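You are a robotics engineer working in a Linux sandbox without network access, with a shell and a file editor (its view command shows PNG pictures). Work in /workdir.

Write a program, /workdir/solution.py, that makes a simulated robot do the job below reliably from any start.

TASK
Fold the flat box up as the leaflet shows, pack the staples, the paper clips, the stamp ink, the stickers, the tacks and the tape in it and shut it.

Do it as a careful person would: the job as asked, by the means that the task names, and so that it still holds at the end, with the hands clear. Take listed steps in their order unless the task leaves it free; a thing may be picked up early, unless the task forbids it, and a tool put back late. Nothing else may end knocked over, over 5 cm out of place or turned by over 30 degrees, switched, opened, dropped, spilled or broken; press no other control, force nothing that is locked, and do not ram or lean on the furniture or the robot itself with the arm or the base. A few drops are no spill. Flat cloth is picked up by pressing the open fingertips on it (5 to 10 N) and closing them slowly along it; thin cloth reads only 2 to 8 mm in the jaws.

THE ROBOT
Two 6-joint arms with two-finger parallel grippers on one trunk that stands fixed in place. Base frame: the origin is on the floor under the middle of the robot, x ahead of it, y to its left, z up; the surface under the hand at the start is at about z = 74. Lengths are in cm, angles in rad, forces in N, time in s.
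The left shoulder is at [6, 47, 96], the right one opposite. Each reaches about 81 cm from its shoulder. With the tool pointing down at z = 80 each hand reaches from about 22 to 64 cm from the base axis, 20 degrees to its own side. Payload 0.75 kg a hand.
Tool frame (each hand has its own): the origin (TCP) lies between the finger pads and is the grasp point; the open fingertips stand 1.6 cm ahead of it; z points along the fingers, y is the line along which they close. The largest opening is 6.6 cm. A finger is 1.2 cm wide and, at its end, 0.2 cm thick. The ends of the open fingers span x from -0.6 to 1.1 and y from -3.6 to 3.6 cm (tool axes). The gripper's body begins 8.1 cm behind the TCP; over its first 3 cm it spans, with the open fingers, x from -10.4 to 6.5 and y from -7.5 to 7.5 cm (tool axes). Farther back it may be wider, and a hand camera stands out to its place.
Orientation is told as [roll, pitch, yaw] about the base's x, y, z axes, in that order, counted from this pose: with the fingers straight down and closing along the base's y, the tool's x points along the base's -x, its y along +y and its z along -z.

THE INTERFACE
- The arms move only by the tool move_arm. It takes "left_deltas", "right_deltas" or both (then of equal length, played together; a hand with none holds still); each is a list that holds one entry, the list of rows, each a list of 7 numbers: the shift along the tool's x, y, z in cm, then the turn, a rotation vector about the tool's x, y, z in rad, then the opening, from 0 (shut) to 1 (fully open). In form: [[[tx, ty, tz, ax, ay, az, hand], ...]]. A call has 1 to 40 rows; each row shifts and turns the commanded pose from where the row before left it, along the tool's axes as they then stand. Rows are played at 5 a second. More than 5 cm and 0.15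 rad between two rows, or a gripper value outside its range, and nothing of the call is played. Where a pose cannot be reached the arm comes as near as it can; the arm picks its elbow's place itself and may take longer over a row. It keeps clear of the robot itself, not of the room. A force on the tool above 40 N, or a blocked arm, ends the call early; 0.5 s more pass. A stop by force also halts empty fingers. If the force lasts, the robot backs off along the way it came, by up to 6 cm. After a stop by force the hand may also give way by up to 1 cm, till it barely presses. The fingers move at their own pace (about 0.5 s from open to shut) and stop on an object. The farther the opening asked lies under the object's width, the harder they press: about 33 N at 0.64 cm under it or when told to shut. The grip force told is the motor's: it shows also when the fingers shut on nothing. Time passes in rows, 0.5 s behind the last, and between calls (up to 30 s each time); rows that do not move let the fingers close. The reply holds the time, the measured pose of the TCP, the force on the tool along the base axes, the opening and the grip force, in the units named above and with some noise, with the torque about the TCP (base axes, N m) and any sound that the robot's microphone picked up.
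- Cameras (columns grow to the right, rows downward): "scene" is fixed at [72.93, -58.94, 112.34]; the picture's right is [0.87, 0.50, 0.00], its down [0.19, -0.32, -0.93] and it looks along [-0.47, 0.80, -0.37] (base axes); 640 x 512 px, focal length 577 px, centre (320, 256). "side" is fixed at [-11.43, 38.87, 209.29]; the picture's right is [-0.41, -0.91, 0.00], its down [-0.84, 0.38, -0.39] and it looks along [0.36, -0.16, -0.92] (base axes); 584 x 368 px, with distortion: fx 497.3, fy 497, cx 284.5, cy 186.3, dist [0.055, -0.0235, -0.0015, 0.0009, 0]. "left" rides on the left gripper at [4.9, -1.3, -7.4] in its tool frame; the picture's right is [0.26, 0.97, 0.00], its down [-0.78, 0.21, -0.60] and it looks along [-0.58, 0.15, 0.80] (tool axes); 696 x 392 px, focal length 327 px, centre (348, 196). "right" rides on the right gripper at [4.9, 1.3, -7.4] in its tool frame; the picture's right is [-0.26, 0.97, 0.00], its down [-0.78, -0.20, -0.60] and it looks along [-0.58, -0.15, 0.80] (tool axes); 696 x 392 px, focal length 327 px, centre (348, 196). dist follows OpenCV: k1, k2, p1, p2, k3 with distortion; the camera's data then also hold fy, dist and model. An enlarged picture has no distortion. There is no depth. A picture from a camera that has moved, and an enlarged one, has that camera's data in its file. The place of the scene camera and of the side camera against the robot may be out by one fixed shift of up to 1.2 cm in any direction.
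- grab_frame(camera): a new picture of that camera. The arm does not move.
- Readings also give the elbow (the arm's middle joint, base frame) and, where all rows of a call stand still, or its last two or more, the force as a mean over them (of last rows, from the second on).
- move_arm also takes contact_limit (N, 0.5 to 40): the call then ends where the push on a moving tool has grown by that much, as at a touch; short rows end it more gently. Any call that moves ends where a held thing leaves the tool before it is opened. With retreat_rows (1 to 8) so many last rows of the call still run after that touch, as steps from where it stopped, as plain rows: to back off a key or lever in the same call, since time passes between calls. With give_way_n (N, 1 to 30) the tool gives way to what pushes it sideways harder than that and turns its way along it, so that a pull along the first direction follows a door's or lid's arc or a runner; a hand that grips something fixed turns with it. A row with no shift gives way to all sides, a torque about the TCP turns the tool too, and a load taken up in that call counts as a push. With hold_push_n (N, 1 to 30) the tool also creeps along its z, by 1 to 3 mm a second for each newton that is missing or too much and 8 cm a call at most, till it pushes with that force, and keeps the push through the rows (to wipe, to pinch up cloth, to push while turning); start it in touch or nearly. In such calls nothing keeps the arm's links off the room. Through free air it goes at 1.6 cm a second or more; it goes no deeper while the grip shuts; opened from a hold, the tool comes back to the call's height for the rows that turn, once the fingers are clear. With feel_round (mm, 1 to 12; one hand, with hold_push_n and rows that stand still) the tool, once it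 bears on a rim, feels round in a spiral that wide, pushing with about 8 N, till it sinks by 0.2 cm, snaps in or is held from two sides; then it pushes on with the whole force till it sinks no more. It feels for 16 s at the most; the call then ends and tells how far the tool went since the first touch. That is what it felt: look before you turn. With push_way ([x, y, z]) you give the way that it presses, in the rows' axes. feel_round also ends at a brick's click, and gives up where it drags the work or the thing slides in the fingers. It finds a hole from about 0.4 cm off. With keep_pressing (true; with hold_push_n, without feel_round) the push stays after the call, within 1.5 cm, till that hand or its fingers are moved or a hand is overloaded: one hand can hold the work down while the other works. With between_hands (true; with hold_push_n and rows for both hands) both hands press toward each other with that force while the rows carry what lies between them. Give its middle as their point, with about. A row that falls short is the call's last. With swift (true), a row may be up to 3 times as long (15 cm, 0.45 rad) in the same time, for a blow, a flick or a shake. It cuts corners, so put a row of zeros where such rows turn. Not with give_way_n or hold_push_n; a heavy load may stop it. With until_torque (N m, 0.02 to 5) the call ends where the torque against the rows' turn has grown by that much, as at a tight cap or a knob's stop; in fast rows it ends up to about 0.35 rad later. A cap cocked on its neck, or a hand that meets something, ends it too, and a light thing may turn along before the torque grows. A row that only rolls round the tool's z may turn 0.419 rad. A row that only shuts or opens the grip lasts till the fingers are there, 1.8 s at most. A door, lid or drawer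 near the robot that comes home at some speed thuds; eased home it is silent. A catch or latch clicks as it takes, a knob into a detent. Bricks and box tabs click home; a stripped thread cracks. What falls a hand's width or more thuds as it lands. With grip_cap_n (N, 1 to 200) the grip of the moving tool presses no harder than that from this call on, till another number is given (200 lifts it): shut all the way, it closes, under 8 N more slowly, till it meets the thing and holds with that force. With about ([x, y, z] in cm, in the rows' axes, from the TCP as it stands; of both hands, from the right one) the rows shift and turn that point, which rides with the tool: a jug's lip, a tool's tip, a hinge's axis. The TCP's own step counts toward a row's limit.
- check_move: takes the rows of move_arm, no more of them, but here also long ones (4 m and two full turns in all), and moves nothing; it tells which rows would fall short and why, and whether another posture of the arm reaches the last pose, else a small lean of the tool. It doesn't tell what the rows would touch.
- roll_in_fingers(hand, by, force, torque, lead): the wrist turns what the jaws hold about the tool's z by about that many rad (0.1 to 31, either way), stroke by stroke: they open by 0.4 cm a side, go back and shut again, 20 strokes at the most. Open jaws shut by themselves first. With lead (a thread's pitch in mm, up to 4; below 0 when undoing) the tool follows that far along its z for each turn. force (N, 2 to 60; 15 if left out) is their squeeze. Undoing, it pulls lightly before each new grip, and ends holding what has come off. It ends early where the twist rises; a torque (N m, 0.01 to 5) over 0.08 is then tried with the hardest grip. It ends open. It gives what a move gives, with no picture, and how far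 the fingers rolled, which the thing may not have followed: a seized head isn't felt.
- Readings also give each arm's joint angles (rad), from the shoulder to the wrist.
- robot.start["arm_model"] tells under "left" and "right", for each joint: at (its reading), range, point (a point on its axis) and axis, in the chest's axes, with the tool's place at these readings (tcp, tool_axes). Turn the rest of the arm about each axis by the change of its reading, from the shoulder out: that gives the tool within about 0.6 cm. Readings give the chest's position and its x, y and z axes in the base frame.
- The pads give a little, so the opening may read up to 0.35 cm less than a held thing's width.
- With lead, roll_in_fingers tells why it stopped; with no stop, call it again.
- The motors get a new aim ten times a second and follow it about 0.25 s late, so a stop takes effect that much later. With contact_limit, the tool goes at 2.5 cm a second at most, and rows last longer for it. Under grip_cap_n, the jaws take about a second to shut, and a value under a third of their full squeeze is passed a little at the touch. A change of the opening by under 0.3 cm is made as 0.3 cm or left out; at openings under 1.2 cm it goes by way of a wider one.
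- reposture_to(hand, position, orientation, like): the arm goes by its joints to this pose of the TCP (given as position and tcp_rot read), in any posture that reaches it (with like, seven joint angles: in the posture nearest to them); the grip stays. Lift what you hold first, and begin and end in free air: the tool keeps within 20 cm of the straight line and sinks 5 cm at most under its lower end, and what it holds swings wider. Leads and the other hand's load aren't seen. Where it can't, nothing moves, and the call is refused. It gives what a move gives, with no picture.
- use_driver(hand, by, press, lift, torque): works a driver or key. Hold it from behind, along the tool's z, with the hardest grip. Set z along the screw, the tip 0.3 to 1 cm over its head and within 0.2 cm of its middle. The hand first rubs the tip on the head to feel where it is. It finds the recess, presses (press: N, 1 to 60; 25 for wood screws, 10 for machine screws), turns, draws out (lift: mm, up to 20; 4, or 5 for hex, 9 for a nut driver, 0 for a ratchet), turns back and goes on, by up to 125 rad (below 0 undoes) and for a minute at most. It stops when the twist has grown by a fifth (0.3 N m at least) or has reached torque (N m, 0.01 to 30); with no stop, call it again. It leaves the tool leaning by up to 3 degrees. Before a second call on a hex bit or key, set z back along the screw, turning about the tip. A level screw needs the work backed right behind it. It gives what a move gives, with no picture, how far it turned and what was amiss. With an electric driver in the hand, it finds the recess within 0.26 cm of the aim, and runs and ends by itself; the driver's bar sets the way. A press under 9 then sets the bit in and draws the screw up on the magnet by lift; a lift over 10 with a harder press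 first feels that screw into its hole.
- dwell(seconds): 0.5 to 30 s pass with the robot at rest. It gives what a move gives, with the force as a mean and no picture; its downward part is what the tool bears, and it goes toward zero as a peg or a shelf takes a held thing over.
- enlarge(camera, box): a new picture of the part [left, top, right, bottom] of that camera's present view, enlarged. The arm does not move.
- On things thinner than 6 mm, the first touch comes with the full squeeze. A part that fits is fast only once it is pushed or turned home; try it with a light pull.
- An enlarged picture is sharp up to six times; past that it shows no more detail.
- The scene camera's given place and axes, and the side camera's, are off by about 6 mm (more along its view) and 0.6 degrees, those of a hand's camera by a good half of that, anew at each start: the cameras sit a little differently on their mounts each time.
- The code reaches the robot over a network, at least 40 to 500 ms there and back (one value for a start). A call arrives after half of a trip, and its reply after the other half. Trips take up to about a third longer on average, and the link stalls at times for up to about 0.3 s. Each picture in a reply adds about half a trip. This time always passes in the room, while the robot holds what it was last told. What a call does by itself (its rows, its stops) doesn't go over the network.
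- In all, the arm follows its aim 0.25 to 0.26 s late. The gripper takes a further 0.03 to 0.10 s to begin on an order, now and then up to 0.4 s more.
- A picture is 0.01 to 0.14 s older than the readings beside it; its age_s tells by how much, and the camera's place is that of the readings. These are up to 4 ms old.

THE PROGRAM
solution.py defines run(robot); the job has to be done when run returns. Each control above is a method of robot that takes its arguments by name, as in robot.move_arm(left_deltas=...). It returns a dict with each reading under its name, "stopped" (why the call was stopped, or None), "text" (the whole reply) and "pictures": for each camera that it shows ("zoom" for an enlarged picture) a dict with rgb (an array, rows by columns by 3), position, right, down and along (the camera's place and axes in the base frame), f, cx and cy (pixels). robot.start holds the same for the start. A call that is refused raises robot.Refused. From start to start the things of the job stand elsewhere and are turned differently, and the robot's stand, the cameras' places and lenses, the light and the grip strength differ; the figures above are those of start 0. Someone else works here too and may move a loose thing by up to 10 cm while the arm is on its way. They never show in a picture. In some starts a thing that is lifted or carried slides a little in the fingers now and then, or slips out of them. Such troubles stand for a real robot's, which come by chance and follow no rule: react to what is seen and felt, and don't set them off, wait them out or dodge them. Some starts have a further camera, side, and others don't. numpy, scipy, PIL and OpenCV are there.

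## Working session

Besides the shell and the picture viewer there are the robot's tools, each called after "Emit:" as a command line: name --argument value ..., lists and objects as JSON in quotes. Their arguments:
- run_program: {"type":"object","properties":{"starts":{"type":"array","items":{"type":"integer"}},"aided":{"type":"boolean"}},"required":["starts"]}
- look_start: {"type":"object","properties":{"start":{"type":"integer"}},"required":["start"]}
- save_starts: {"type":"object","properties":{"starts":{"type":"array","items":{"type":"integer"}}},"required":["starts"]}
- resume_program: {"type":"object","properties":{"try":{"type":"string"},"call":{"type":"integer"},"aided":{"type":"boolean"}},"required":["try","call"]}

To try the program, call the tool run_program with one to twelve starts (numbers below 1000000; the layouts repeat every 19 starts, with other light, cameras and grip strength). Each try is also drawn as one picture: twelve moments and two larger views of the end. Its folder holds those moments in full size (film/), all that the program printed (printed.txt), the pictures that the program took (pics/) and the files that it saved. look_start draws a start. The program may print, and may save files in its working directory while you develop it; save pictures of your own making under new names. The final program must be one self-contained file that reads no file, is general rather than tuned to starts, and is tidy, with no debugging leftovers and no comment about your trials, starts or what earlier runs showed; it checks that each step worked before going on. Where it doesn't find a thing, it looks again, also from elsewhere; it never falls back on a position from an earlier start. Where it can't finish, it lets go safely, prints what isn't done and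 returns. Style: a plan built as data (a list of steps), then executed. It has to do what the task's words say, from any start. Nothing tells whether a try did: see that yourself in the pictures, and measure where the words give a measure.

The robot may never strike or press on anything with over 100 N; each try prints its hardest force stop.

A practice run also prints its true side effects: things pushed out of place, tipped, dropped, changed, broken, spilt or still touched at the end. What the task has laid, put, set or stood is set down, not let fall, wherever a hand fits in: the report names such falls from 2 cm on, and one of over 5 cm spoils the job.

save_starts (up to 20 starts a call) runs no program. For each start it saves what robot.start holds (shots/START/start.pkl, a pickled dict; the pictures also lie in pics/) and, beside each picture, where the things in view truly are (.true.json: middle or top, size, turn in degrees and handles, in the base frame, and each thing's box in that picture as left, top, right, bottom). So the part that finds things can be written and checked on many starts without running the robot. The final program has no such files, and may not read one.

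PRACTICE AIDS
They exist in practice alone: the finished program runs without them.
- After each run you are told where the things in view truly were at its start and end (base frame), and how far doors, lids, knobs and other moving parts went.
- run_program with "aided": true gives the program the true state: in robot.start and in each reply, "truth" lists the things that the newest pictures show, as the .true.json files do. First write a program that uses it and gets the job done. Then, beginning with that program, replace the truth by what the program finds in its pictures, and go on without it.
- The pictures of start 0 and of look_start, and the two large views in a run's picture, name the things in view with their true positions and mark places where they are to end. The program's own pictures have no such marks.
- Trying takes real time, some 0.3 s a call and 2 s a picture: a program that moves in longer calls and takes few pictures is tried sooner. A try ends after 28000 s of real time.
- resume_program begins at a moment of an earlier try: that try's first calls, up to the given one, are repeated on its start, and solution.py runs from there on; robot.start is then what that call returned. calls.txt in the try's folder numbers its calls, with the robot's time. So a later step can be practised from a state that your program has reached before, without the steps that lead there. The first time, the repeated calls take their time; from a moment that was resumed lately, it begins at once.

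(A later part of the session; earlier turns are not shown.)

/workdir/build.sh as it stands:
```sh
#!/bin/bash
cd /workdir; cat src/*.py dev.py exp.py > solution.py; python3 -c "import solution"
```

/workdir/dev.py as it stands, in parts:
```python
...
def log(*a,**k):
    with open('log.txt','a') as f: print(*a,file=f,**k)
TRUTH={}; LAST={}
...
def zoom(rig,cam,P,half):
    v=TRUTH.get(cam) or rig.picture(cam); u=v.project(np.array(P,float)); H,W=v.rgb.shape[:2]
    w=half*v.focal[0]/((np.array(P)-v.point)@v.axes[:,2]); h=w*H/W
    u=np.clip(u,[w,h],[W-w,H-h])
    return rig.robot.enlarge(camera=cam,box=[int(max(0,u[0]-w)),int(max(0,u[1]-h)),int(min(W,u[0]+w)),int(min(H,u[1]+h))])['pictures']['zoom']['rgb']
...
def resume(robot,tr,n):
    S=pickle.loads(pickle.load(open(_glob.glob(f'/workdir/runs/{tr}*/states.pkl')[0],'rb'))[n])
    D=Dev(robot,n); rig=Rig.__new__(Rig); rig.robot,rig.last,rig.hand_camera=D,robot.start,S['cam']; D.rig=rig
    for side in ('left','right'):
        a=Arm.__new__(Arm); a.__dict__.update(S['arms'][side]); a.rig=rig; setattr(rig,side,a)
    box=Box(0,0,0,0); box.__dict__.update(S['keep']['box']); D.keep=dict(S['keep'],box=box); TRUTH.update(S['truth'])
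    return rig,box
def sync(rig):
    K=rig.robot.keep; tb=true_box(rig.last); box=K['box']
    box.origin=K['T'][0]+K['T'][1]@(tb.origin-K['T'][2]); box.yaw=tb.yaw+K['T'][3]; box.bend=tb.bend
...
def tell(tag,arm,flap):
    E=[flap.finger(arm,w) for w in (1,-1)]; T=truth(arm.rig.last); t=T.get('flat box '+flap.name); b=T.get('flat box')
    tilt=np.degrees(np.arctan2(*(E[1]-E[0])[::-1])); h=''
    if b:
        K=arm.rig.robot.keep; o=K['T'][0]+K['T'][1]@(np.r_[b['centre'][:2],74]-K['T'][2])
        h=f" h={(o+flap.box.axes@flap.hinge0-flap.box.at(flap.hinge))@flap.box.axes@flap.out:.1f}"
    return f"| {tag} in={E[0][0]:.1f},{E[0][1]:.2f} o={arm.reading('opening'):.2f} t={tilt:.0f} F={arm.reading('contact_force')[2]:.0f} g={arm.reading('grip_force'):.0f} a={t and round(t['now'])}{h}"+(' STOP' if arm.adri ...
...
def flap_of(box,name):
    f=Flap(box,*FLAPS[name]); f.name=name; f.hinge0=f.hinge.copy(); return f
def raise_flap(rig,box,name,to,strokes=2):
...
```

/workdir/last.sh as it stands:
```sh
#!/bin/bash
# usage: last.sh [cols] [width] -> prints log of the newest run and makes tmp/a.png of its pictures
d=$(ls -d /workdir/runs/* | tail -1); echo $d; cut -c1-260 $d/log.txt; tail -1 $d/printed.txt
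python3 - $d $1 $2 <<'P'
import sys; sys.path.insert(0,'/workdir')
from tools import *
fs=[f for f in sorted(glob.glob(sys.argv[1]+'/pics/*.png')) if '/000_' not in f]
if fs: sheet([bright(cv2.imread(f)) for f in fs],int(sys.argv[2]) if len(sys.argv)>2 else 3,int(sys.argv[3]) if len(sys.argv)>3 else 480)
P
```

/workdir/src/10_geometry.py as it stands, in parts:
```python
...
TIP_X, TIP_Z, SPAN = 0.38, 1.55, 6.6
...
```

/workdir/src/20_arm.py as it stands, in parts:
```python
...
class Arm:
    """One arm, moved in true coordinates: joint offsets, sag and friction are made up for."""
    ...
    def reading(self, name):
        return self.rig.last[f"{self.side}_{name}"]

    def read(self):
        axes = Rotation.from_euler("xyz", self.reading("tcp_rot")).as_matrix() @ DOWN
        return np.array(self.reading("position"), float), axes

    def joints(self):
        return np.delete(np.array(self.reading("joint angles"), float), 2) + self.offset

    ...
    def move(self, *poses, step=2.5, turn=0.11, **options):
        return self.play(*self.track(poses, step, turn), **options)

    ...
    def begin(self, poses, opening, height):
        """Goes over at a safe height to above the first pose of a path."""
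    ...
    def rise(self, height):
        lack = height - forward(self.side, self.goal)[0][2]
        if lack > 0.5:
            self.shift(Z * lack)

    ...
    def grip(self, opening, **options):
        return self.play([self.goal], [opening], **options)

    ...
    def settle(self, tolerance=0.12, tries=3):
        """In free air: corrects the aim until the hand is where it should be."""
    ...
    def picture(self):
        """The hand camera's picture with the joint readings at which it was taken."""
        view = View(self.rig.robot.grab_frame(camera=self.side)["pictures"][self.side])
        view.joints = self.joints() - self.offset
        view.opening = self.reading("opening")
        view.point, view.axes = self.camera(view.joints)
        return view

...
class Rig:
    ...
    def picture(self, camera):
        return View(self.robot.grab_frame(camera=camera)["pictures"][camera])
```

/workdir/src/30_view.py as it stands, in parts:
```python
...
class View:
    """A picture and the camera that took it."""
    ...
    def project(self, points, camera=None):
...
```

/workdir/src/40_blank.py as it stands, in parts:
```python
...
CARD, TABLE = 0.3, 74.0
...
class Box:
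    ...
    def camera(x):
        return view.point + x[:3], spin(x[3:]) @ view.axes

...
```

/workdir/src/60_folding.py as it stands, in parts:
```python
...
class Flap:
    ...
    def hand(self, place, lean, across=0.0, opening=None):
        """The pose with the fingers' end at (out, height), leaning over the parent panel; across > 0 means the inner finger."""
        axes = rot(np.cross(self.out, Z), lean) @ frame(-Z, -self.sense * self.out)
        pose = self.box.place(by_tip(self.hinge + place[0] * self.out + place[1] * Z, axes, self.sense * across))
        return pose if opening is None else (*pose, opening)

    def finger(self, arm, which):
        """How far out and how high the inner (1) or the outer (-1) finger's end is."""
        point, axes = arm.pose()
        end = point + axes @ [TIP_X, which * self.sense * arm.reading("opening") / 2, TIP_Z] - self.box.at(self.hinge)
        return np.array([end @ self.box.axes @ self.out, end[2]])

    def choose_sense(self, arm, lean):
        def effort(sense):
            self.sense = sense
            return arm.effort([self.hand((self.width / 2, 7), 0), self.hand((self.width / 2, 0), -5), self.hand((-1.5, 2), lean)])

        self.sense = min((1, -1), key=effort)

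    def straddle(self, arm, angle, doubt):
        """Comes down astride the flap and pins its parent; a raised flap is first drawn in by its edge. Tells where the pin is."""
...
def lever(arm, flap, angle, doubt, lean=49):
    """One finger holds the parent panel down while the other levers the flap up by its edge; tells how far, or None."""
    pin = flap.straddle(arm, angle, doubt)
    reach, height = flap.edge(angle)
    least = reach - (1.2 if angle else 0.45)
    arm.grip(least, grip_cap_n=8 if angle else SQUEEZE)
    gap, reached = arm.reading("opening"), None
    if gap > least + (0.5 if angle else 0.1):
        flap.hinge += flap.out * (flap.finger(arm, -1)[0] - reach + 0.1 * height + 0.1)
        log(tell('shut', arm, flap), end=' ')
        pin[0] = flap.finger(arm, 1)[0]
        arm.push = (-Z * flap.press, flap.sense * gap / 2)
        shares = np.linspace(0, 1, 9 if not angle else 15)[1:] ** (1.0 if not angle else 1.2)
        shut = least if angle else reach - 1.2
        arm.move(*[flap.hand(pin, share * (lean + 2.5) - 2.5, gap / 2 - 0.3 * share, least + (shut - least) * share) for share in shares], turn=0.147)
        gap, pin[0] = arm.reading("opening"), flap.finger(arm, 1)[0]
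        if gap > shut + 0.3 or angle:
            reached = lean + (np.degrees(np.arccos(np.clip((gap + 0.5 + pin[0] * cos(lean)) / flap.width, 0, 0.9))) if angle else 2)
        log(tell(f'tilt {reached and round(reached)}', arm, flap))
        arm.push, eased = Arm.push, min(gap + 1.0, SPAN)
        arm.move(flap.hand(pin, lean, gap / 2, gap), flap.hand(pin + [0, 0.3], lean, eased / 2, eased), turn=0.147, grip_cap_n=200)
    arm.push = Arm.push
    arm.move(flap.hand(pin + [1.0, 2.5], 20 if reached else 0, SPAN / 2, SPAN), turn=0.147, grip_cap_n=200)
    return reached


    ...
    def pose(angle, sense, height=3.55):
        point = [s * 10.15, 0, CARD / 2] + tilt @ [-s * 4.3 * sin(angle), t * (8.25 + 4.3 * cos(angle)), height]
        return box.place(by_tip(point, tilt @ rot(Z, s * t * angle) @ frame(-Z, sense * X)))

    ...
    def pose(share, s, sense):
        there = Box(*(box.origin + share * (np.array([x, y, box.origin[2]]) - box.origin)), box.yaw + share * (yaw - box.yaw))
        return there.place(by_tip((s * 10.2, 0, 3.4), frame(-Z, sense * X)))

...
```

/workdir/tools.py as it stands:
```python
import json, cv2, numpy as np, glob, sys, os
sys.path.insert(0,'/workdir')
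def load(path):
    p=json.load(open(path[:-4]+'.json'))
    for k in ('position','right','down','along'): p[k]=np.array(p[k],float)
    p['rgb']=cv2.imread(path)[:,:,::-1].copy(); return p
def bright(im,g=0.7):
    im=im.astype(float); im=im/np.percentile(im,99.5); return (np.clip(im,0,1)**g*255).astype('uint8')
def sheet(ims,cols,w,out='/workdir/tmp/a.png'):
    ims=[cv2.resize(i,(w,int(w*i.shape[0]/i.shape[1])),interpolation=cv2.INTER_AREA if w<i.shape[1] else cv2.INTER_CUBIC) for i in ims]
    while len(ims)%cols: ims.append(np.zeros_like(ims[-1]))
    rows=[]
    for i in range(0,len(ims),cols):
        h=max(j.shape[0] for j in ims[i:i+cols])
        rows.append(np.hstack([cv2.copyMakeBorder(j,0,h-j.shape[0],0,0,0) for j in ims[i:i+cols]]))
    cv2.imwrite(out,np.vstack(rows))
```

Emit:
resume_program --try "048_start11" --call 61 --aided true

```text
start 11: the program ran to its end; ended at 273 s after 71 calls; force stops 0; side effects: flat box lid is still touched; flat box right dust is still touched; picture: runs/050_start11/film.png
truly, at the start (base frame, cm): flat box middle [42.7, 23.6, 74.1], turned -3.0 degrees; staples middle [33.3, -20.1, 75.3], turned -22.0 degrees; flat box inside top [42.7, 23.8, 74.3], turned -3.0 degrees; paper clips middle [41.3, -23.9, 75.4], turned -29.0 degrees; stamp ink middle [36.6, -13.1, 75.7], turned -23.0 degrees; stickers middle [44.6, -16.8, 75.3], turned -27.0 degrees; tacks middle [39.9, -6.0, 75.4], turned -20.0 degrees; tape middle [47.9, -9.7, 75.3], turned -28.0 degrees; grey goods tray middle [40.6, -14.9, 74.6], turned -25.0 degrees; flat box left front ear middle [29.3, 13.0, 74.1], turned to -0.0 degrees (shut 90.0, open 0.0); flat box inner wall middle [41.8, 6.4, 74.1], turned to -0.0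 degrees (shut 90.0, open 0.0); flat box wall top middle [41.9, 9.3, 74.1], turned to -0.0 degrees (shut 90.0, open 0.0); flat box front wall middle [42.1, 12.3, 74.1], turned to -0.0 degrees (shut 90.0, open 0.0); flat box left side middle [29.9, 24.3, 74.1], turned to 0.0 degrees (shut 90.0, open 0.0); flat box right front ear middle [54.9, 11.7, 74.1], turned to -0.0 degrees (shut 90.0, open 0.0); flat box left back ear middle [30.5, 35.5, 74.1], turned to 0.0 degrees (shut 90.0, open 0.0)
truly, at the end (base frame, cm): flat box middle [37.3, 29.3, 74.2], turned 0.0 degrees; staples middle [33.3, -20.1, 75.3], turned -22.0 degrees; flat box inside top [37.3, 29.5, 74.3], turned 0.0 degrees; paper clips middle [41.3, -23.9, 75.4], turned -29.0 degrees; stamp ink middle [36.6, -13.1, 75.7], turned -23.0 degrees; stickers middle [44.6, -16.8, 75.3], turned -27.0 degrees; tacks middle [39.9, -6.0, 75.4], turned -20.0 degrees; tape middle [47.9, -9.7, 75.3], turned -28.0 degrees; flat box right lid wing middle [49.2, 51.7, 74.2], turned to 0.4 degrees (shut 90.0, open 0.0); flat box lid middle [37.5, 51.5, 74.1], turned to 0.1 degrees (shut 90.0, open 0.0); flat box right back ear middle [50.0, 40.5, 75.1], turned to 0.1 degrees (shut 90.0, open 0.0); flat box lid flap middle [37.6, 61.8, 74.2], turned to 0.2 degrees (shut 90.0, open 0.0); flat box back wall middle [37.4, 40.7, 74.1], turned to -0.1 degrees (shut 90.0, open 0.0); flat box left lid wing middle [25.7, 51.9, 74.2], turned to 0.2 degrees (shut 90.0, open 0.0); flat box right side middle [49.9, 29.2, 75.1], turned to 20.9 degrees (shut 90.0, open 0.0); flat box left back ear middle [26.5, 40.7, 76.7], turned to -0.2 degrees (shut 90.0, open 0.0)
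truly, parts that move: flat box left front ear turns from 90 (shut) to 0 (open) degrees: -0 at the start, -0.3 to -0 on the way, -0.3 at the end; flat box inner wall turns from 90 (shut) to 0 (open) degrees: -0 at the start, -0.1 to 45.6 on the way, 18.4 at the end; flat box wall top turns from 90 (shut) to 0 (open) degrees: -0 at the start, -2.7 to 5 on the way, -0.9 at the end; flat box front wall turns from 90 (shut) to 0 (open) degrees: -0 at the start, -0.9 to 0.3 on the way, 0.2 at the end; flat box left side turns from 90 (shut) to 0 (open) degrees: 0 at the start, 0 to 74.3 on the way, 73.3 at the end; flat box right front ear turns from 90 (shut) to 0 (open) degrees: -0 at the start, -0 to 0.3 on the way, 0.2 at the end; flat box left back ear turns from 90 (shut) to 0 (open) degrees: 0 at the start, -0.2 to 0 on the way, -0.2 at the end; flat box back wall turns from 90 (shut) to 0 (open) degrees: -0 at the start, -0.2 to 0.6 on the way, -0.1 at the end
```

```bash
cd /workdir && ./last.sh
```

```text
/workdir/runs/050_start11
| press in=-0.8,0.33 o=6.59 t=-2 F=21 g=1 a=0 h=0.0 | shut in=-0.8,0.38 o=5.88 t=-3 F=20 g=11 a=0 h=-0.0 | tilt None in=-0.8,0.51 o=4.03 t=48 F=19 g=0 a=0 h=-0.4
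FAILED
#69 == inner wall t=140 l tip=[ -0.05 -18.47   6.31] miss=[-0.1 -0.1 -0.1] F=[ 0  0 -1] o=6.36/0 box=38.6,26.4,-2,0 LS=74
| press in=-0.8,0.36 o=6.59 t=-2 F=18 g=0 a=0 h=-0.1 | shut in=-0.7,0.36 o=5.77 t=-3 F=21 g=11 a=0 h=-0.1 | tilt 51 in=-0.7,0.60 o=4.77 t=48 F=21 g=13 a=46 h=-0.9
#80 == inner wall t=160 l tip=[ -0.02 -18.14   6.48] miss=[-0.   0.1 -0.1] F=[ 2 -1 -1] o=6.40/0 box=38.3,27.2,-1,0 IW=18 WT=-1
| press in=-0.6,0.46 o=6.33 t=-3 F=20 g=0 a=0 h=0.0 | shut in=-0.5,0.47 o=5.74 t=-2 F=22 g=12 a=0 h=-0.1 | tilt None in=-0.4,0.59 o=3.89 t=48 F=19 g=0 a=4 h=-0.3
FAILED
#89 == right side t=181 l tip=[14.12 -0.05  6.35] miss=[-0.3 -0.  -0.1] F=[ 0  0 -1] o=6.36/0 box=38.4,27.1,0,0 RS=4
| press in=-1.0,0.55 o=6.51 t=-3 F=19 g=0 a=4 h=0.0 | shut in=-0.4,0.43 o=5.70 t=-3 F=18 g=11 a=4 h=0.0 | tilt 51 in=-0.8,0.73 o=4.88 t=48 F=21 g=12 a=50 h=-1.2
#100 == right side t=202 l tip=[13.46  0.03  6.68] miss=[-0.1  0.   0.1] F=[-1  0 -2] o=6.59/0 box=37.4,27.2,1,0 RS=21
| press in=-1.3,0.45 o=6.59 t=-2 F=22 g=0 a=0 h=0.0 | shut in=-1.1,0.44 o=5.51 t=-3 F=22 g=12 a=0 h=-0.0 | tilt None in=-1.1,0.63 o=3.18 t=48 F=12 g=0 a=0 h=-0.0
FAILED
#111 == lid flap t=225 l tip=[-0.07 34.41  6.47] miss=[-0.1  0.   0. ] F=[ 0  1 -2] o=6.59/0 box=37.5,27.9,1,0 
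| press in=-1.3,0.44 o=6.59 t=-2 F=22 g=0 a=0 h=0.0 | shut in=-1.0,0.47 o=5.40 t=-3 F=23 g=12 a=0 h=-0.0 | tilt None in=-0.8,0.61 o=3.33 t=48 F=13 g=0 a=0 h=0.2
FAILED
#120 == lid flap t=243 l tip=[-0.   34.76  6.53] miss=[-0.   0.1  0.1] F=[ 0 -1 -1] o=6.59/0 box=37.2,28.7,0,0 
| press in=-1.2,0.49 o=6.51 t=-3 F=24 g=0 a=0 h=0.0 | shut in=-0.9,0.45 o=5.33 t=-3 F=22 g=10 a=0 h=-0.0 | tilt None in=-0.8,0.62 o=3.40 t=48 F=13 g=0 a=0 h=0.1
FAILED
#128 == lid flap t=260 l tip=[-0.01 34.64  6.55] miss=[-0.   0.   0.1] F=[ 0  0 -2] o=6.59/0 box=37.0,29.3,0,0 
| press in=-1.3,0.48 o=6.59 t=-2 F=21 g=0 a=0 h=0.0 | shut in=-1.4,0.50 o=5.81 t=-2 F=23 g=12 a=0 h=-0.2 right lid wing the left hand cannot reach [47. 53. 77.]
```

```bash
cd /workdir && cat > exp.py <<'P'
SQUEEZE=13
def handzoom(arm,P,half):
    rig=arm.rig
    p,R=arm.camera(arm.joints()-arm.offset); v=View(rig.robot.start['pictures'][arm.side]) if 0 else TRUTH['hv']
    u=v.project(np.array(P),(p,R)); H,W=v.rgb.shape[:2]; w=half*v.focal[0]/((P-p)@R[:,2]); h=w*H/W
    u=np.clip(u,[w,h],[W-w,H-h])
    rig.robot.enlarge(camera=arm.side,box=[int(max(0,u[0]-w)),int(max(0,u[1]-h)),int(min(W,u[0]+w)),int(min(H,u[1]+h))])
def run(robot):
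    rig,box=resume(robot,'048',61); arm=L=rig.left; sync(rig)
    TRUTH['hv']=L.picture(); TRUTH['scene']=rig.picture('scene')
    flap=f=flap_of(box,'right side'); f.choose_sense(L,49)
    L.begin([f.hand((f.width/2,2),0)],SPAN,box.origin[2]+8)
    pin=f.straddle(L,0,0)
    def shot():
        p,R=L.pose(); P=p+R@[TIP_X,-f.sense*L.reading('opening')/2,TIP_Z]
        handzoom(L,P,1.8); zoom(rig,'scene',P,4)
    arm.grip(4.9,grip_cap_n=13); gap=arm.reading('opening'); pin[0]=f.finger(arm,1)[0]
    log(tell('shut',arm,f)); shot()
    arm.push = (-Z * flap.press, flap.sense * gap / 2)
    for t in (0,3,8,14,20,26):
        arm.move(f.hand(pin,t,gap/2,4.5)); log(tell(f'{t}',arm,f), f.finger(arm,-1), arm.reading('contact_force')); 
        if t in (3,8,14,20): shot()
P
./build.sh
```

```text
(no output)
```

Emit:
resume_program --try "048_start11" --call 61 --aided true

```text
start 11: the program ran to its end; ended at 143 s after 22 calls; force stops 0; side effects: flat box is still touched; picture: runs/051_start11/film.png
truly, at the start (base frame, cm): flat box middle [42.7, 23.6, 74.1], turned -3.0 degrees; staples middle [33.3, -20.1, 75.3], turned -22.0 degrees; flat box inside top [42.7, 23.8, 74.3], turned -3.0 degrees; paper clips middle [41.3, -23.9, 75.4], turned -29.0 degrees; stamp ink middle [36.6, -13.1, 75.7], turned -23.0 degrees; stickers middle [44.6, -16.8, 75.3], turned -27.0 degrees; tacks middle [39.9, -6.0, 75.4], turned -20.0 degrees; tape middle [47.9, -9.7, 75.3], turned -28.0 degrees; grey goods tray middle [40.6, -14.9, 74.6], turned -25.0 degrees; flat box left front ear middle [29.3, 13.0, 74.1], turned to -0.0 degrees (shut 90.0, open 0.0); flat box inner wall middle [41.8, 6.4, 74.1], turned to -0.0 degrees (shut 90.0, open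 0.0); flat box wall top middle [41.9, 9.3, 74.1], turned to -0.0 degrees (shut 90.0, open 0.0); flat box front wall middle [42.1, 12.3, 74.1], turned to -0.0 degrees (shut 90.0, open 0.0); flat box left side middle [29.9, 24.3, 74.1], turned to 0.0 degrees (shut 90.0, open 0.0); flat box right front ear middle [54.9, 11.7, 74.1], turned to -0.0 degrees (shut 90.0, open 0.0); flat box left back ear middle [30.5, 35.5, 74.1], turned to 0.0 degrees (shut 90.0, open 0.0)
truly, at the end (base frame, cm): flat box middle [38.4, 26.1, 74.1], turned 0.0 degrees; staples middle [33.3, -20.1, 75.3], turned -22.0 degrees; flat box inside top [38.4, 26.2, 74.3], turned 0.0 degrees; paper clips middle [41.3, -23.9, 75.4], turned -29.0 degrees; stamp ink middle [36.6, -13.1, 75.7], turned -23.0 degrees; stickers middle [44.6, -16.8, 75.3], turned -27.0 degrees; tacks middle [39.9, -6.0, 75.4], turned -20.0 degrees; tape middle [47.9, -9.7, 75.3], turned -28.0 degrees; flat box right side middle [51.2, 26.0, 74.1], turned to 0.0 degrees (shut 90.0, open 0.0); flat box right front ear middle [51.1, 14.7, 74.2], turned to 0.2 degrees (shut 90.0, open 0.0); flat box right back ear middle [51.3, 37.2, 74.2], turned to 0.2 degrees (shut 90.0, open 0.0); flat box front wall middle [38.3, 14.7, 74.2], turned to 0.3 degrees (shut 90.0, open 0.0); flat box back wall middle [38.5, 37.4, 74.2], turned to 0.0 degrees (shut 90.0, open 0.0); flat box wall top middle [38.3, 11.8, 74.2], turned to -0.0 degrees (shut 90.0, open 0.0); flat box inner wall middle [38.3, 8.8, 74.2], turned to -0.0 degrees (shut 90.0, open 0.0); flat box leaflet middle [70.3, 33.3, 87.3], turned -93.0 degrees
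truly, parts that move: flat box left front ear turns from 90 (shut) to 0 (open) degrees: -0 at the start, -0.2 to -0 on the way, -0.2 at the end; flat box inner wall turns from 90 (shut) to 0 (open) degrees: -0 at the start, -0 to -0 on the way, -0 at the end; flat box wall top turns from 90 (shut) to 0 (open) degrees: -0 at the start, -0 to -0 on the way, -0 at the end; flat box front wall turns from 90 (shut) to 0 (open) degrees: -0 at the start, -0 to 0.3 on the way, 0.3 at the end; flat box left side turns from 90 (shut) to 0 (open) degrees: 0 at the start, 0 to 74.3 on the way, 74.3 at the end; flat box right front ear turns from 90 (shut) to 0 (open) degrees: -0 at the start, -0 to 0.3 on the way, 0.2 at the end; flat box left back ear turns from 90 (shut) to 0 (open) degrees: 0 at the start, -0.2 to 0 on the way, -0.2 at the end; flat box back wall turns from 90 (shut) to 0 (open) degrees: -0 at the start, -0 to 0.1 on the way, 0 at the end
```

```bash
cd /workdir && ./last.sh 4 400
```

```text
/workdir/runs/051_start11
| press in=-0.7,0.47 o=6.59 t=-2 F=20 g=1 a=0 h=0.0 | shut in=-0.3,0.43 o=5.88 t=-2 F=21 g=12 a=0 h=0.2
| 0 in=-0.3,0.41 o=5.85 t=0 F=12 g=11 a=4 h=0.2 [5.51 0.46] [6.7, -2.9, 11.9]
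| 3 in=-0.3,0.44 o=5.85 t=4 F=12 g=11 a=7 h=0.2 [5.49 0.8 ] [5.0, -3.1, 11.9]
| 8 in=-0.4,0.52 o=5.85 t=8 F=12 g=11 a=12 h=0.1 [5.44 1.35] [6.1, -3.3, 12.3]
| 14 in=-0.2,0.50 o=4.37 t=13 F=13 g=0 a=0 h=-0.1 [4.09 1.5 ] [1.6, -2.1, 13.4]
| 20 in=-0.2,0.52 o=4.33 t=19 F=12 g=0 a=0 h=-0.1 [3.93 1.95] [3.1, -2.3, 11.5]
| 26 in=-0.1,0.52 o=4.29 t=25 F=12 g=0 a=0 h=-0.1 [3.75 2.34] [2.8, -2.2, 12.1]
```

View /workdir/tmp/a.png

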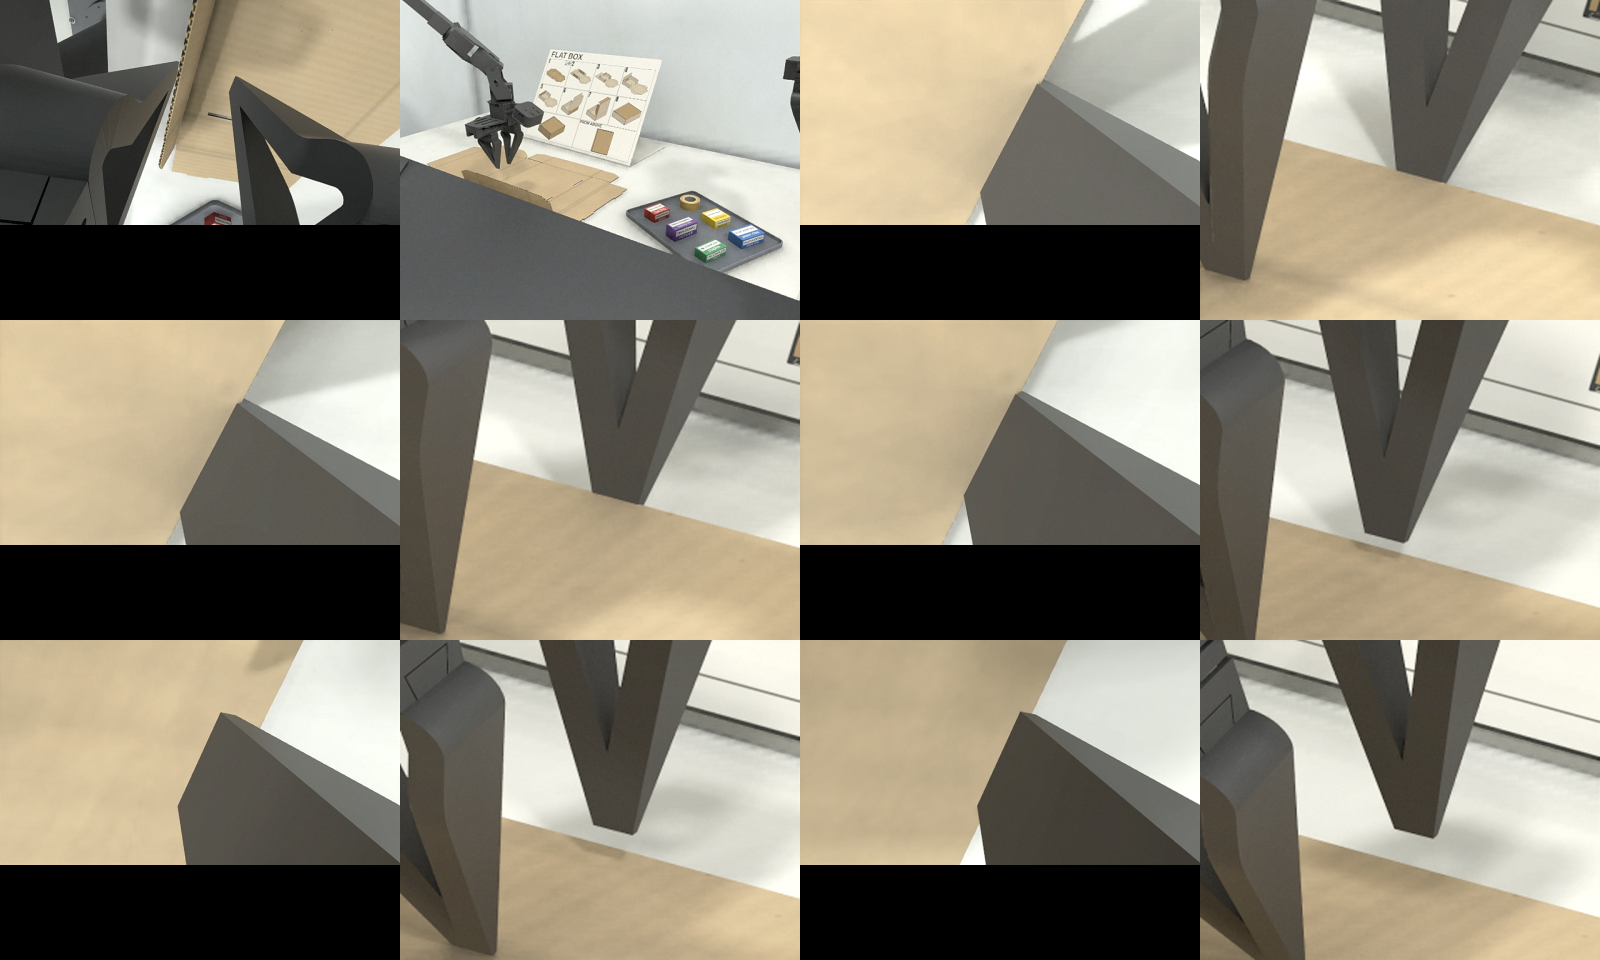

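```bash
cd /workdir && python3 - <<'P'
s=open('src/60_folding.py').read()
s=s.replace("""        shares = np.linspace(0, 1, 9 if not angle else 15)[1:] ** (1.0 if not angle else 1.2)
""","""        shares = np.linspace(0, 1, 15)[1:] ** 1.2 if angle else SHARES
""").replace("for share in shares], turn=0.147)","for share in shares], turn=0.44, step=9, swift=not angle)")
s=s.replace("least = reach - (1.2 if angle else 0.45)","least = reach - (1.2 if angle else 0.6)")
open('src/60_folding.py','w').write(s)
P
cat > exp.py <<'P'
SQUEEZE=9; SHARES=[0.25,0.55,0.82,1]
def run(robot):
    rig,box=resume(robot,'048',61); L=rig.left; sync(rig)
    for name in ('inner wall','right side','lid flap','left lid wing'):
        try: raise_flap(rig,box,name,0,1)
        except Trouble as e: log(name,e)
P
./build.sh
```

```text
(no output)
```

Emit:
resume_program --try "048_start11" --call 61 --aided true

```text
start 11: the program ran to its end; ended at 295 s after 95 calls; force stops 0; side effects: none; picture: runs/052_start11/film.png
truly, at the start (base frame, cm): flat box middle [42.7, 23.6, 74.1], turned -3.0 degrees; staples middle [33.3, -20.1, 75.3], turned -22.0 degrees; flat box inside top [42.7, 23.8, 74.3], turned -3.0 degrees; paper clips middle [41.3, -23.9, 75.4], turned -29.0 degrees; stamp ink middle [36.6, -13.1, 75.7], turned -23.0 degrees; stickers middle [44.6, -16.8, 75.3], turned -27.0 degrees; tacks middle [39.9, -6.0, 75.4], turned -20.0 degrees; tape middle [47.9, -9.7, 75.3], turned -28.0 degrees; grey goods tray middle [40.6, -14.9, 74.6], turned -25.0 degrees; flat box left front ear middle [29.3, 13.0, 74.1], turned to -0.0 degrees (shut 90.0, open 0.0); flat box inner wall middle [41.8, 6.4, 74.1], turned to -0.0 degrees (shut 90.0, open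 0.0); flat box wall top middle [41.9, 9.3, 74.1], turned to -0.0 degrees (shut 90.0, open 0.0); flat box front wall middle [42.1, 12.3, 74.1], turned to -0.0 degrees (shut 90.0, open 0.0); flat box left side middle [29.9, 24.3, 74.1], turned to 0.0 degrees (shut 90.0, open 0.0); flat box right front ear middle [54.9, 11.7, 74.1], turned to -0.0 degrees (shut 90.0, open 0.0); flat box left back ear middle [30.5, 35.5, 74.1], turned to 0.0 degrees (shut 90.0, open 0.0)
truly, at the end (base frame, cm): flat box middle [37.1, 27.9, 74.2], turned -2.0 degrees; staples middle [33.3, -20.1, 75.3], turned -22.0 degrees; flat box inside top [37.1, 28.1, 74.3], turned -2.0 degrees; paper clips middle [41.3, -23.9, 75.4], turned -29.0 degrees; stamp ink middle [36.6, -13.1, 75.7], turned -23.0 degrees; stickers middle [44.6, -16.8, 75.3], turned -27.0 degrees; tacks middle [39.9, -6.0, 75.4], turned -20.0 degrees; tape middle [47.9, -9.7, 75.3], turned -28.0 degrees; flat box left lid wing middle [26.1, 50.7, 74.2], turned to 0.1 degrees (shut 90.0, open 0.0); flat box left back ear middle [26.6, 39.5, 76.7], turned to -0.2 degrees (shut 90.0, open 0.0); flat box lid middle [37.8, 50.0, 74.2], turned to -0.0 degrees (shut 90.0, open 0.0); flat box lid flap middle [38.1, 60.4, 74.2], turned to 0.2 degrees (shut 90.0, open 0.0); flat box back wall middle [37.5, 39.2, 74.2], turned to 0.1 degrees (shut 90.0, open 0.0); flat box left side middle [26.2, 28.2, 76.7], turned to 73.4 degrees (shut 90.0, open 0.0); flat box right lid wing middle [49.6, 50.0, 74.2], turned to 0.3 degrees (shut 90.0, open 0.0); flat box right back ear middle [50.3, 38.8, 74.2], turned to 0.3 degrees (shut 90.0, open 0.0)
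truly, parts that move: flat box left front ear turns from 90 (shut) to 0 (open) degrees: -0 at the start, -0.3 to -0 on the way, -0.3 at the end; flat box inner wall turns from 90 (shut) to 0 (open) degrees: -0 at the start, -0.9 to 0.5 on the way, -0 at the end; flat box wall top turns from 90 (shut) to 0 (open) degrees: -0 at the start, -0 to 1.6 on the way, 1.6 at the end; flat box front wall turns from 90 (shut) to 0 (open) degrees: -0 at the start, -1.8 to 0.3 on the way, -0 at the end; flat box left side turns from 90 (shut) to 0 (open) degrees: 0 at the start, 0 to 74.3 on the way, 73.4 at the end; flat box right front ear turns from 90 (shut) to 0 (open) degrees: -0 at the start, -0 to 0.3 on the way, 0.2 at the end; flat box left back ear turns from 90 (shut) to 0 (open) degrees: 0 at the start, -0.2 to 0 on the way, -0.2 at the end; flat box back wall turns from 90 (shut) to 0 (open) degrees: -0 at the start, -0.1 to 0.2 on the way, 0.1 at the end
```

```bash
cd /workdir && ./last.sh 4 400
```

```text
/workdir/runs/052_start11
| press in=-1.0,0.37 o=6.59 t=-2 F=18 g=1 a=0 h=0.0 | shut in=-1.1,0.35 o=6.14 t=-3 F=20 g=6 a=0 h=-0.1 | tilt None in=-1.4,0.43 o=4.14 t=47 F=19 g=0 a=0 h=-0.4
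FAILED
#72 == inner wall t=143 l tip=[  0.13 -17.91   6.66] miss=[ 0.1 -0.   0.2] F=[ 0  0 -1] o=6.59/0 box=38.3,26.3,0,0 LS=74
| press in=-1.0,0.37 o=6.59 t=-3 F=19 g=0 a=0 h=0.0 | shut in=-1.0,0.31 o=6.07 t=-3 F=20 g=7 a=0 h=-0.1 | tilt None in=-1.2,0.48 o=3.89 t=47 F=16 g=0 a=0 h=-0.3
FAILED
#81 == inner wall t=160 l tip=[ -0.04 -18.34   6.42] miss=[-0.1 -0.2 -0. ] F=[ 1  0 -1] o=6.59/0 box=38.0,26.3,1,0 WT=1
| press in=-1.0,0.38 o=6.51 t=-3 F=21 g=0 a=0 h=0.0 | shut in=-1.0,0.36 o=6.07 t=-3 F=20 g=7 a=0 h=-0.1 | tilt None in=-1.3,0.45 o=4.03 t=48 F=16 g=0 a=-1 h=-0.4
FAILED
#90 == inner wall t=178 l tip=[ -0.25 -18.18   6.53] miss=[-0.2 -0.1  0.1] F=[ 0  0 -1] o=6.59/0 box=37.9,26.4,0,0 
| press in=-0.8,0.53 o=6.51 t=-3 F=19 g=0 a=0 h=0.1 | shut in=-0.8,0.48 o=6.03 t=-2 F=18 g=7 a=0 h=-0.1 right side the left hand cannot reach [49. 26. 78.]
| press in=-1.3,0.54 o=6.51 t=-3 F=10 g=0 a=0 h=0.4 | shut in=-0.4,0.49 o=4.81 t=-2 F=8 g=7 a=1 h=0.0 | tilt None in=-0.7,0.63 o=3.33 t=47 F=10 g=0 a=1 h=-0.3
FAILED
#107 == lid flap t=215 l tip=[ 1.   34.87  7.59] miss=[0.9 0.3 1.2] F=[ 0  1 -2] o=6.59/0 box=37.2,26.7,0,0 
| press in=-1.4,0.45 o=6.59 t=-2 F=23 g=0 a=1 h=0.0 | shut in=-1.2,0.46 o=5.62 t=-3 F=22 g=7 a=1 h=-0.0 | tilt None in=-1.3,0.61 o=3.37 t=48 F=14 g=0 a=0 h=0.1
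FAILED
#118 == lid flap t=235 l tip=[ 0.18 34.07  6.53] miss=[ 0.2 -0.1  0.1] F=[ 0  0 -1] o=6.59/0 box=37.0,27.1,-1,0 
| press in=-1.2,0.46 o=6.59 t=-2 F=27 g=0 a=0 h=0.0 | shut in=-1.2,0.43 o=5.59 t=-3 F=29 g=7 a=0 h=-0.0 | tilt None in=-1.3,0.62 o=3.44 t=48 F=12 g=0 a=0 h=0.1
FAILED
#127 == lid flap t=252 l tip=[ 0.07 34.47  6.47] miss=[0.1 0.1 0. ] F=[ 0  1 -2] o=6.59/0 box=36.7,27.8,-1,0 
| press in=-1.3,1.16 o=6.59 t=-2 F=1 g=0 a=0 h=0.0 STOP | shut in=0.2,1.05 o=4.22 t=-1 F=1 g=0 a=0 h=0.2 STOP | tilt None in=0.6,0.39 o=3.33 t=49 F=20 g=0 a=0 h=0.2 STOP
FAILED
#135 == left lid wing t=267 l tip=[-12.86  23.13   6.68] miss=[0.7 0.1 0.2] F=[ 0 -1 -1] o=6.59/0 box=37.2,27.8,-1,0 
| press in=-1.1,0.89 o=6.59 t=-2 F=1 g=0 a=0 h=0.0 STOP | shut in=-1.2,0.87 o=5.70 t=-2 F=-0 g=0 a=0 h=-0.6 STOP | tilt None in=-0.3,0.56 o=3.29 t=49 F=6 g=0 a=0 h=-0.7 STOP
FAILED
#147 == left lid wing t=282 l tip=[-14.16  22.88   6.5 ] miss=[-0.1 -0.   0. ] F=[ 0  0 -2] o=6.59/0 box=37.3,27.8,-2,0 
| press in=-0.8,0.88 o=6.59 t=-1 F=1 g=0 a=0 h=0.0 STOP | shut in=0.2,0.78 o=4.25 t=-1 F=0 g=0 a=0 h=-0.3 STOP | tilt None in=0.9,0.40 o=3.37 t=50 F=20 g=0 a=0 h=-0.3 STOP
FAILED
#156 == left lid wing t=295 l tip=[-14.78  22.9    6.64] miss=[-0.1 -0.1  0.2] F=[ 0  0 -1] o=6.59/0 box=37.1,27.9,-2,0 
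```

```bash
cd /workdir && cat >> dev.py <<'P'
def handzoom(arm,P,half):
    rig=arm.rig
    if 'hv'+arm.side not in TRUTH: TRUTH['hv'+arm.side]=arm.picture()
    p,R=arm.camera(arm.joints()-arm.offset); v=TRUTH['hv'+arm.side]
    u=v.project(np.array(P),(p,R)); H,W=v.rgb.shape[:2]; w=half*v.focal[0]/((P-p)@R[:,2]); h=w*H/W
    u=np.clip(u,[w,h],[W-w,H-h])
    rig.robot.enlarge(camera=arm.side,box=[int(max(0,u[0]-w)),int(max(0,u[1]-h)),int(min(W,u[0]+w)),int(min(H,u[1]+h))])
P
cat > exp.py <<'P'
def run(robot):
  rig,box=resume(robot,'048',61); arm=L=rig.left; sync(rig)
  for name in ('inner wall','lid flap'):
   for tilt in (-2.5,-4,-5.5):
    sync(rig)
    flap=f=flap_of(box,name); f.choose_sense(L,49)
    L.begin([f.hand((f.width/2,2),0)],SPAN,box.origin[2]+(8 if tilt==-2.5 else 1))
    wide=f.width+1.0; pin=np.array([-0.7,CARD])
    L.move(f.hand(pin+[0,0.8],tilt,wide/2,wide)); L.settle()
    L.push=(-Z*16,0.0)
    L.move(f.hand(pin,tilt,wide/2),step=0.3)
    def shot():
        p,R=L.pose(); P=p+R@[TIP_X,-f.sense*L.reading('opening')/2,TIP_Z]
        handzoom(L,P,1.5)
    def T(tag):
        E=[flap.finger(arm,w) for w in (1,-1)]
        log(tell(tag,arm,f),f"t={np.degrees(np.arctan2(*(E[1]-E[0])[::-1])):.1f}",end=' ')
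    log(name,tilt,end=' '); T('press')
    arm.grip(f.width-0.2,grip_cap_n=9); gap=arm.reading('opening'); pin[0]=f.finger(arm,1)[0]
    T('shut'); shot()
    arm.push = (-Z * 16, flap.sense * gap / 2)
    arm.move(f.hand(pin,6,gap/2),turn=0.05); T('6'); shot()
    rig.last=rig.robot.dwell(seconds=1.5); T('dw'); log()
    arm.push=Arm.push
    arm.move(f.hand(pin,-1,gap/2),f.hand(pin+[0,1],0,SPAN/2,SPAN),grip_cap_n=200)
   L.rise(box.origin[2]+8)
P
./build.sh
```

```text
(no output)
```

Emit:
resume_program --try "048_start11" --call 61 --aided true

```text
start 11: the program crashed; ended at 143 s after 13 calls; force stops 0; side effects: none; picture: runs/053_start11/film.png
truly, at the start (base frame, cm): flat box middle [42.7, 23.6, 74.1], turned -3.0 degrees; staples middle [33.3, -20.1, 75.3], turned -22.0 degrees; flat box inside top [42.7, 23.8, 74.3], turned -3.0 degrees; paper clips middle [41.3, -23.9, 75.4], turned -29.0 degrees; stamp ink middle [36.6, -13.1, 75.7], turned -23.0 degrees; stickers middle [44.6, -16.8, 75.3], turned -27.0 degrees; tacks middle [39.9, -6.0, 75.4], turned -20.0 degrees; tape middle [47.9, -9.7, 75.3], turned -28.0 degrees; grey goods tray middle [40.6, -14.9, 74.6], turned -25.0 degrees; flat box left front ear middle [29.3, 13.0, 74.1], turned to -0.0 degrees (shut 90.0, open 0.0); flat box inner wall middle [41.8, 6.4, 74.1], turned to -0.0 degrees (shut 90.0, open 0.0); flat box wall top middle [41.9, 9.3, 74.1], turned to -0.0 degrees (shut 90.0, open 0.0); flat box front wall middle [42.1, 12.3, 74.1], turned to -0.0 degrees (shut 90.0, open 0.0); flat box left side middle [29.9, 24.3, 74.1], turned to 0.0 degrees (shut 90.0, open 0.0); flat box right front ear middle [54.9, 11.7, 74.1], turned to -0.0 degrees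 (shut 90.0, open 0.0); flat box left back ear middle [30.5, 35.5, 74.1], turned to 0.0 degrees (shut 90.0, open 0.0)
truly, at the end (base frame, cm): flat box middle [38.5, 26.4, 74.2], turned 0.0 degrees; staples middle [33.3, -20.1, 75.3], turned -22.0 degrees; flat box inside top [38.5, 26.6, 74.3], turned 0.0 degrees; paper clips middle [41.3, -23.9, 75.4], turned -29.0 degrees; stamp ink middle [36.6, -13.1, 75.7], turned -23.0 degrees; stickers middle [44.6, -16.8, 75.3], turned -27.0 degrees; tacks middle [39.9, -6.0, 75.4], turned -20.0 degrees; tape middle [47.9, -9.7, 75.3], turned -28.0 degrees; flat box inner wall middle [38.5, 9.2, 74.2], turned to 1.0 degrees (shut 90.0, open 0.0); flat box wall top middle [38.5, 12.1, 74.2], turned to 0.1 degrees (shut 90.0, open 0.0); flat box front wall middle [38.5, 15.1, 74.2], turned to -0.0 degrees (shut 90.0, open 0.0); flat box left front ear middle [27.6, 15.2, 76.7], turned to -0.2 degrees (shut 90.0, open 0.0); flat box right front ear middle [51.3, 15.1, 74.2], turned to 0.3 degrees (shut 90.0, open 0.0); flat box left side middle [27.6, 26.5, 76.7], turned to 74.2 degrees (shut 90.0, open 0.0); flat box right side middle [51.3, 26.4, 74.2], turned to 0.2 degrees (shut 90.0, open 0.0); grey goods tray middle [40.6, -14.9, 74.6], turned -25.0 degrees
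truly, parts that move: flat box left front ear turns from 90 (shut) to 0 (open) degrees: -0 at the start, -0.2 to -0 on the way, -0.2 at the end; flat box inner wall turns from 90 (shut) to 0 (open) degrees: -0 at the start, -0.1 to 4.5 on the way, 1 at the end; flat box wall top turns from 90 (shut) to 0 (open) degrees: -0 at the start, -0 to 4.8 on the way, 0.1 at the end; flat box front wall turns from 90 (shut) to 0 (open) degrees: -0 at the start, -0.1 to 0.3 on the way, -0 at the end; flat box left side turns from 90 (shut) to 0 (open) degrees: 0 at the start, 0 to 74.3 on the way, 74.2 at the end; flat box right front ear turns from 90 (shut) to 0 (open) degrees: -0 at the start, -0 to 0.3 on the way, 0.3 at the end; flat box left back ear turns from 90 (shut) to 0 (open) degrees: 0 at the start, -0.2 to 0 on the way, -0.2 at the end; flat box back wall turns from 90 (shut) to 0 (open) degrees: -0 at the start, -0 to -0 on the way, -0 at the end
Traceback (most recent call last):
  File "solution.py", line 831, in run
    sync(rig)
    ~~~~^^^^^
  File "solution.py", line 778, in sync
    K=rig.robot.keep; tb=true_box(rig.last); box=K['box']
                         ~~~~~~~~^^^^^^^^^^
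  File "solution.py", line 721, in true_box
    if 'now' in t2: b.bend[n[9:]]=t2['now']
       ^^^^^^^^^^^
TypeError: argument of type 'View' is not iterable
```

```bash
cd /workdir && sed -i 's/cut -c1-260/cut -c1-400/' last.sh; ./last.sh 4 400
```

```text
/workdir/runs/053_start11
inner wall -2.5 | press in=-0.9,0.34 o=6.07 t=-3 F=21 g=0 a=0 h=0.0 t=-3.1 | shut in=-0.5,0.36 o=5.74 t=-3 F=20 g=6 a=0 h=0.1 t=-2.9 | 6 in=-0.4,0.39 o=5.59 t=6 F=8 g=6 a=4 h=0.1 t=5.9 | dw in=-0.4,0.36 o=5.59 t=6 F=9 g=6 a=4 h=0.1 t=5.9 
TypeError: argument of type 'View' is not iterable
```

View /workdir/tmp/a.png

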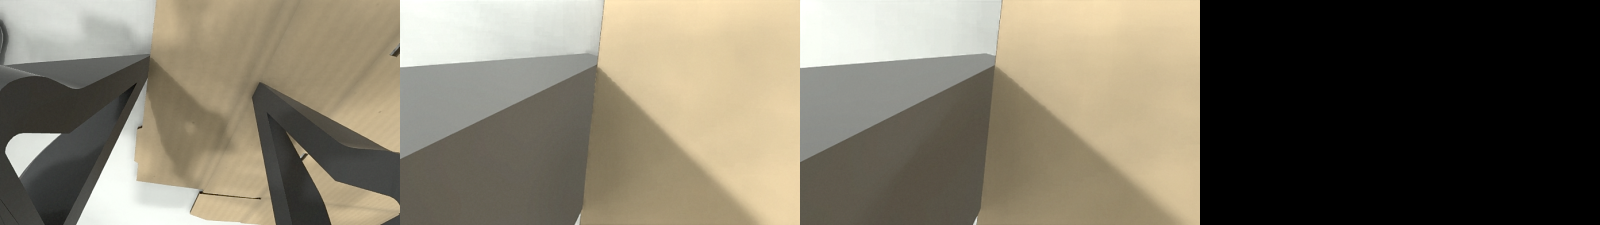

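```bash
cd /workdir && sed -i "s/        if 'now' in t2: b.bend/        if isinstance(t2,dict) and 'now' in t2: b.bend/" dev.py && sed -i 's/arm.move(f.hand(pin,6,gap\/2),turn=0.05); T(.6.); shot()/arm.move(f.hand(pin,10,gap\/2),turn=0.05); T("10"); shot()/' exp.py && ./build.sh
```

```text
(no output)
```

Emit:
resume_program --try "048_start11" --call 61 --aided true

```text
start 11: the program ran to its end; ended at 228 s after 75 calls; force stops 0; side effects: none; picture: runs/054_start11/film.png
truly, at the start (base frame, cm): flat box middle [42.7, 23.6, 74.1], turned -3.0 degrees; staples middle [33.3, -20.1, 75.3], turned -22.0 degrees; flat box inside top [42.7, 23.8, 74.3], turned -3.0 degrees; paper clips middle [41.3, -23.9, 75.4], turned -29.0 degrees; stamp ink middle [36.6, -13.1, 75.7], turned -23.0 degrees; stickers middle [44.6, -16.8, 75.3], turned -27.0 degrees; tacks middle [39.9, -6.0, 75.4], turned -20.0 degrees; tape middle [47.9, -9.7, 75.3], turned -28.0 degrees; grey goods tray middle [40.6, -14.9, 74.6], turned -25.0 degrees; flat box left front ear middle [29.3, 13.0, 74.1], turned to -0.0 degrees (shut 90.0, open 0.0); flat box inner wall middle [41.8, 6.4, 74.1], turned to -0.0 degrees (shut 90.0, open 0.0); flat box wall top middle [41.9, 9.3, 74.1], turned to -0.0 degrees (shut 90.0, open 0.0); flat box front wall middle [42.1, 12.3, 74.1], turned to -0.0 degrees (shut 90.0, open 0.0); flat box left side middle [29.9, 24.3, 74.1], turned to 0.0 degrees (shut 90.0, open 0.0); flat box right front ear middle [54.9, 11.7, 74.1], turned to -0.0 degrees (shut 90.0, open 0.0); flat box left back ear middle [30.5, 35.5, 74.1], turned to 0.0 degrees (shut 90.0, open 0.0)
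truly, at the end (base frame, cm): flat box middle [38.8, 25.4, 74.2], turned -1.0 degrees; staples middle [33.3, -20.1, 75.3], turned -22.0 degrees; flat box inside top [38.8, 25.6, 74.3], turned -1.0 degrees; paper clips middle [41.3, -23.9, 75.4], turned -29.0 degrees; stamp ink middle [36.6, -13.1, 75.7], turned -23.0 degrees; stickers middle [44.6, -16.8, 75.3], turned -27.0 degrees; tacks middle [39.9, -6.0, 75.4], turned -20.0 degrees; tape middle [47.9, -9.7, 75.3], turned -28.0 degrees; flat box lid flap middle [39.5, 57.9, 74.2], turned to 0.1 degrees (shut 90.0, open 0.0); flat box lid middle [39.3, 47.5, 74.1], turned to -0.0 degrees (shut 90.0, open 0.0); flat box left lid wing middle [27.5, 48.1, 74.2], turned to 0.2 degrees (shut 90.0, open 0.0); flat box right lid wing middle [51.1, 47.6, 74.2], turned to 0.1 degrees (shut 90.0, open 0.0); flat box back wall middle [39.1, 36.7, 74.1], turned to 0.0 degrees (shut 90.0, open 0.0); flat box left back ear middle [28.2, 36.9, 76.7], turned to -0.2 degrees (shut 90.0, open 0.0); flat box right back ear middle [51.8, 36.4, 74.2], turned to 0.1 degrees (shut 90.0, open 0.0); grey goods tray middle [40.6, -14.9, 74.6], turned -25.0 degrees
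truly, parts that move: flat box left front ear turns from 90 (shut) to 0 (open) degrees: -0 at the start, -0.2 to -0 on the way, -0.2 at the end; flat box inner wall turns from 90 (shut) to 0 (open) degrees: -0 at the start, -0 to 6.7 on the way, 0.8 at the end; flat box wall top turns from 90 (shut) to 0 (open) degrees: -0 at the start, -0.3 to 7.3 on the way, -0.3 at the end; flat box front wall turns from 90 (shut) to 0 (open) degrees: -0 at the start, -0.1 to 0.3 on the way, -0 at the end; flat box left side turns from 90 (shut) to 0 (open) degrees: 0 at the start, 0 to 74.3 on the way, 73.9 at the end; flat box right front ear turns from 90 (shut) to 0 (open) degrees: -0 at the start, -0 to 0.3 on the way, 0.3 at the end; flat box left back ear turns from 90 (shut) to 0 (open) degrees: 0 at the start, -0.2 to 0 on the way, -0.2 at the end; flat box back wall turns from 90 (shut) to 0 (open) degrees: -0 at the start, -0 to -0 on the way, 0 at the end
```

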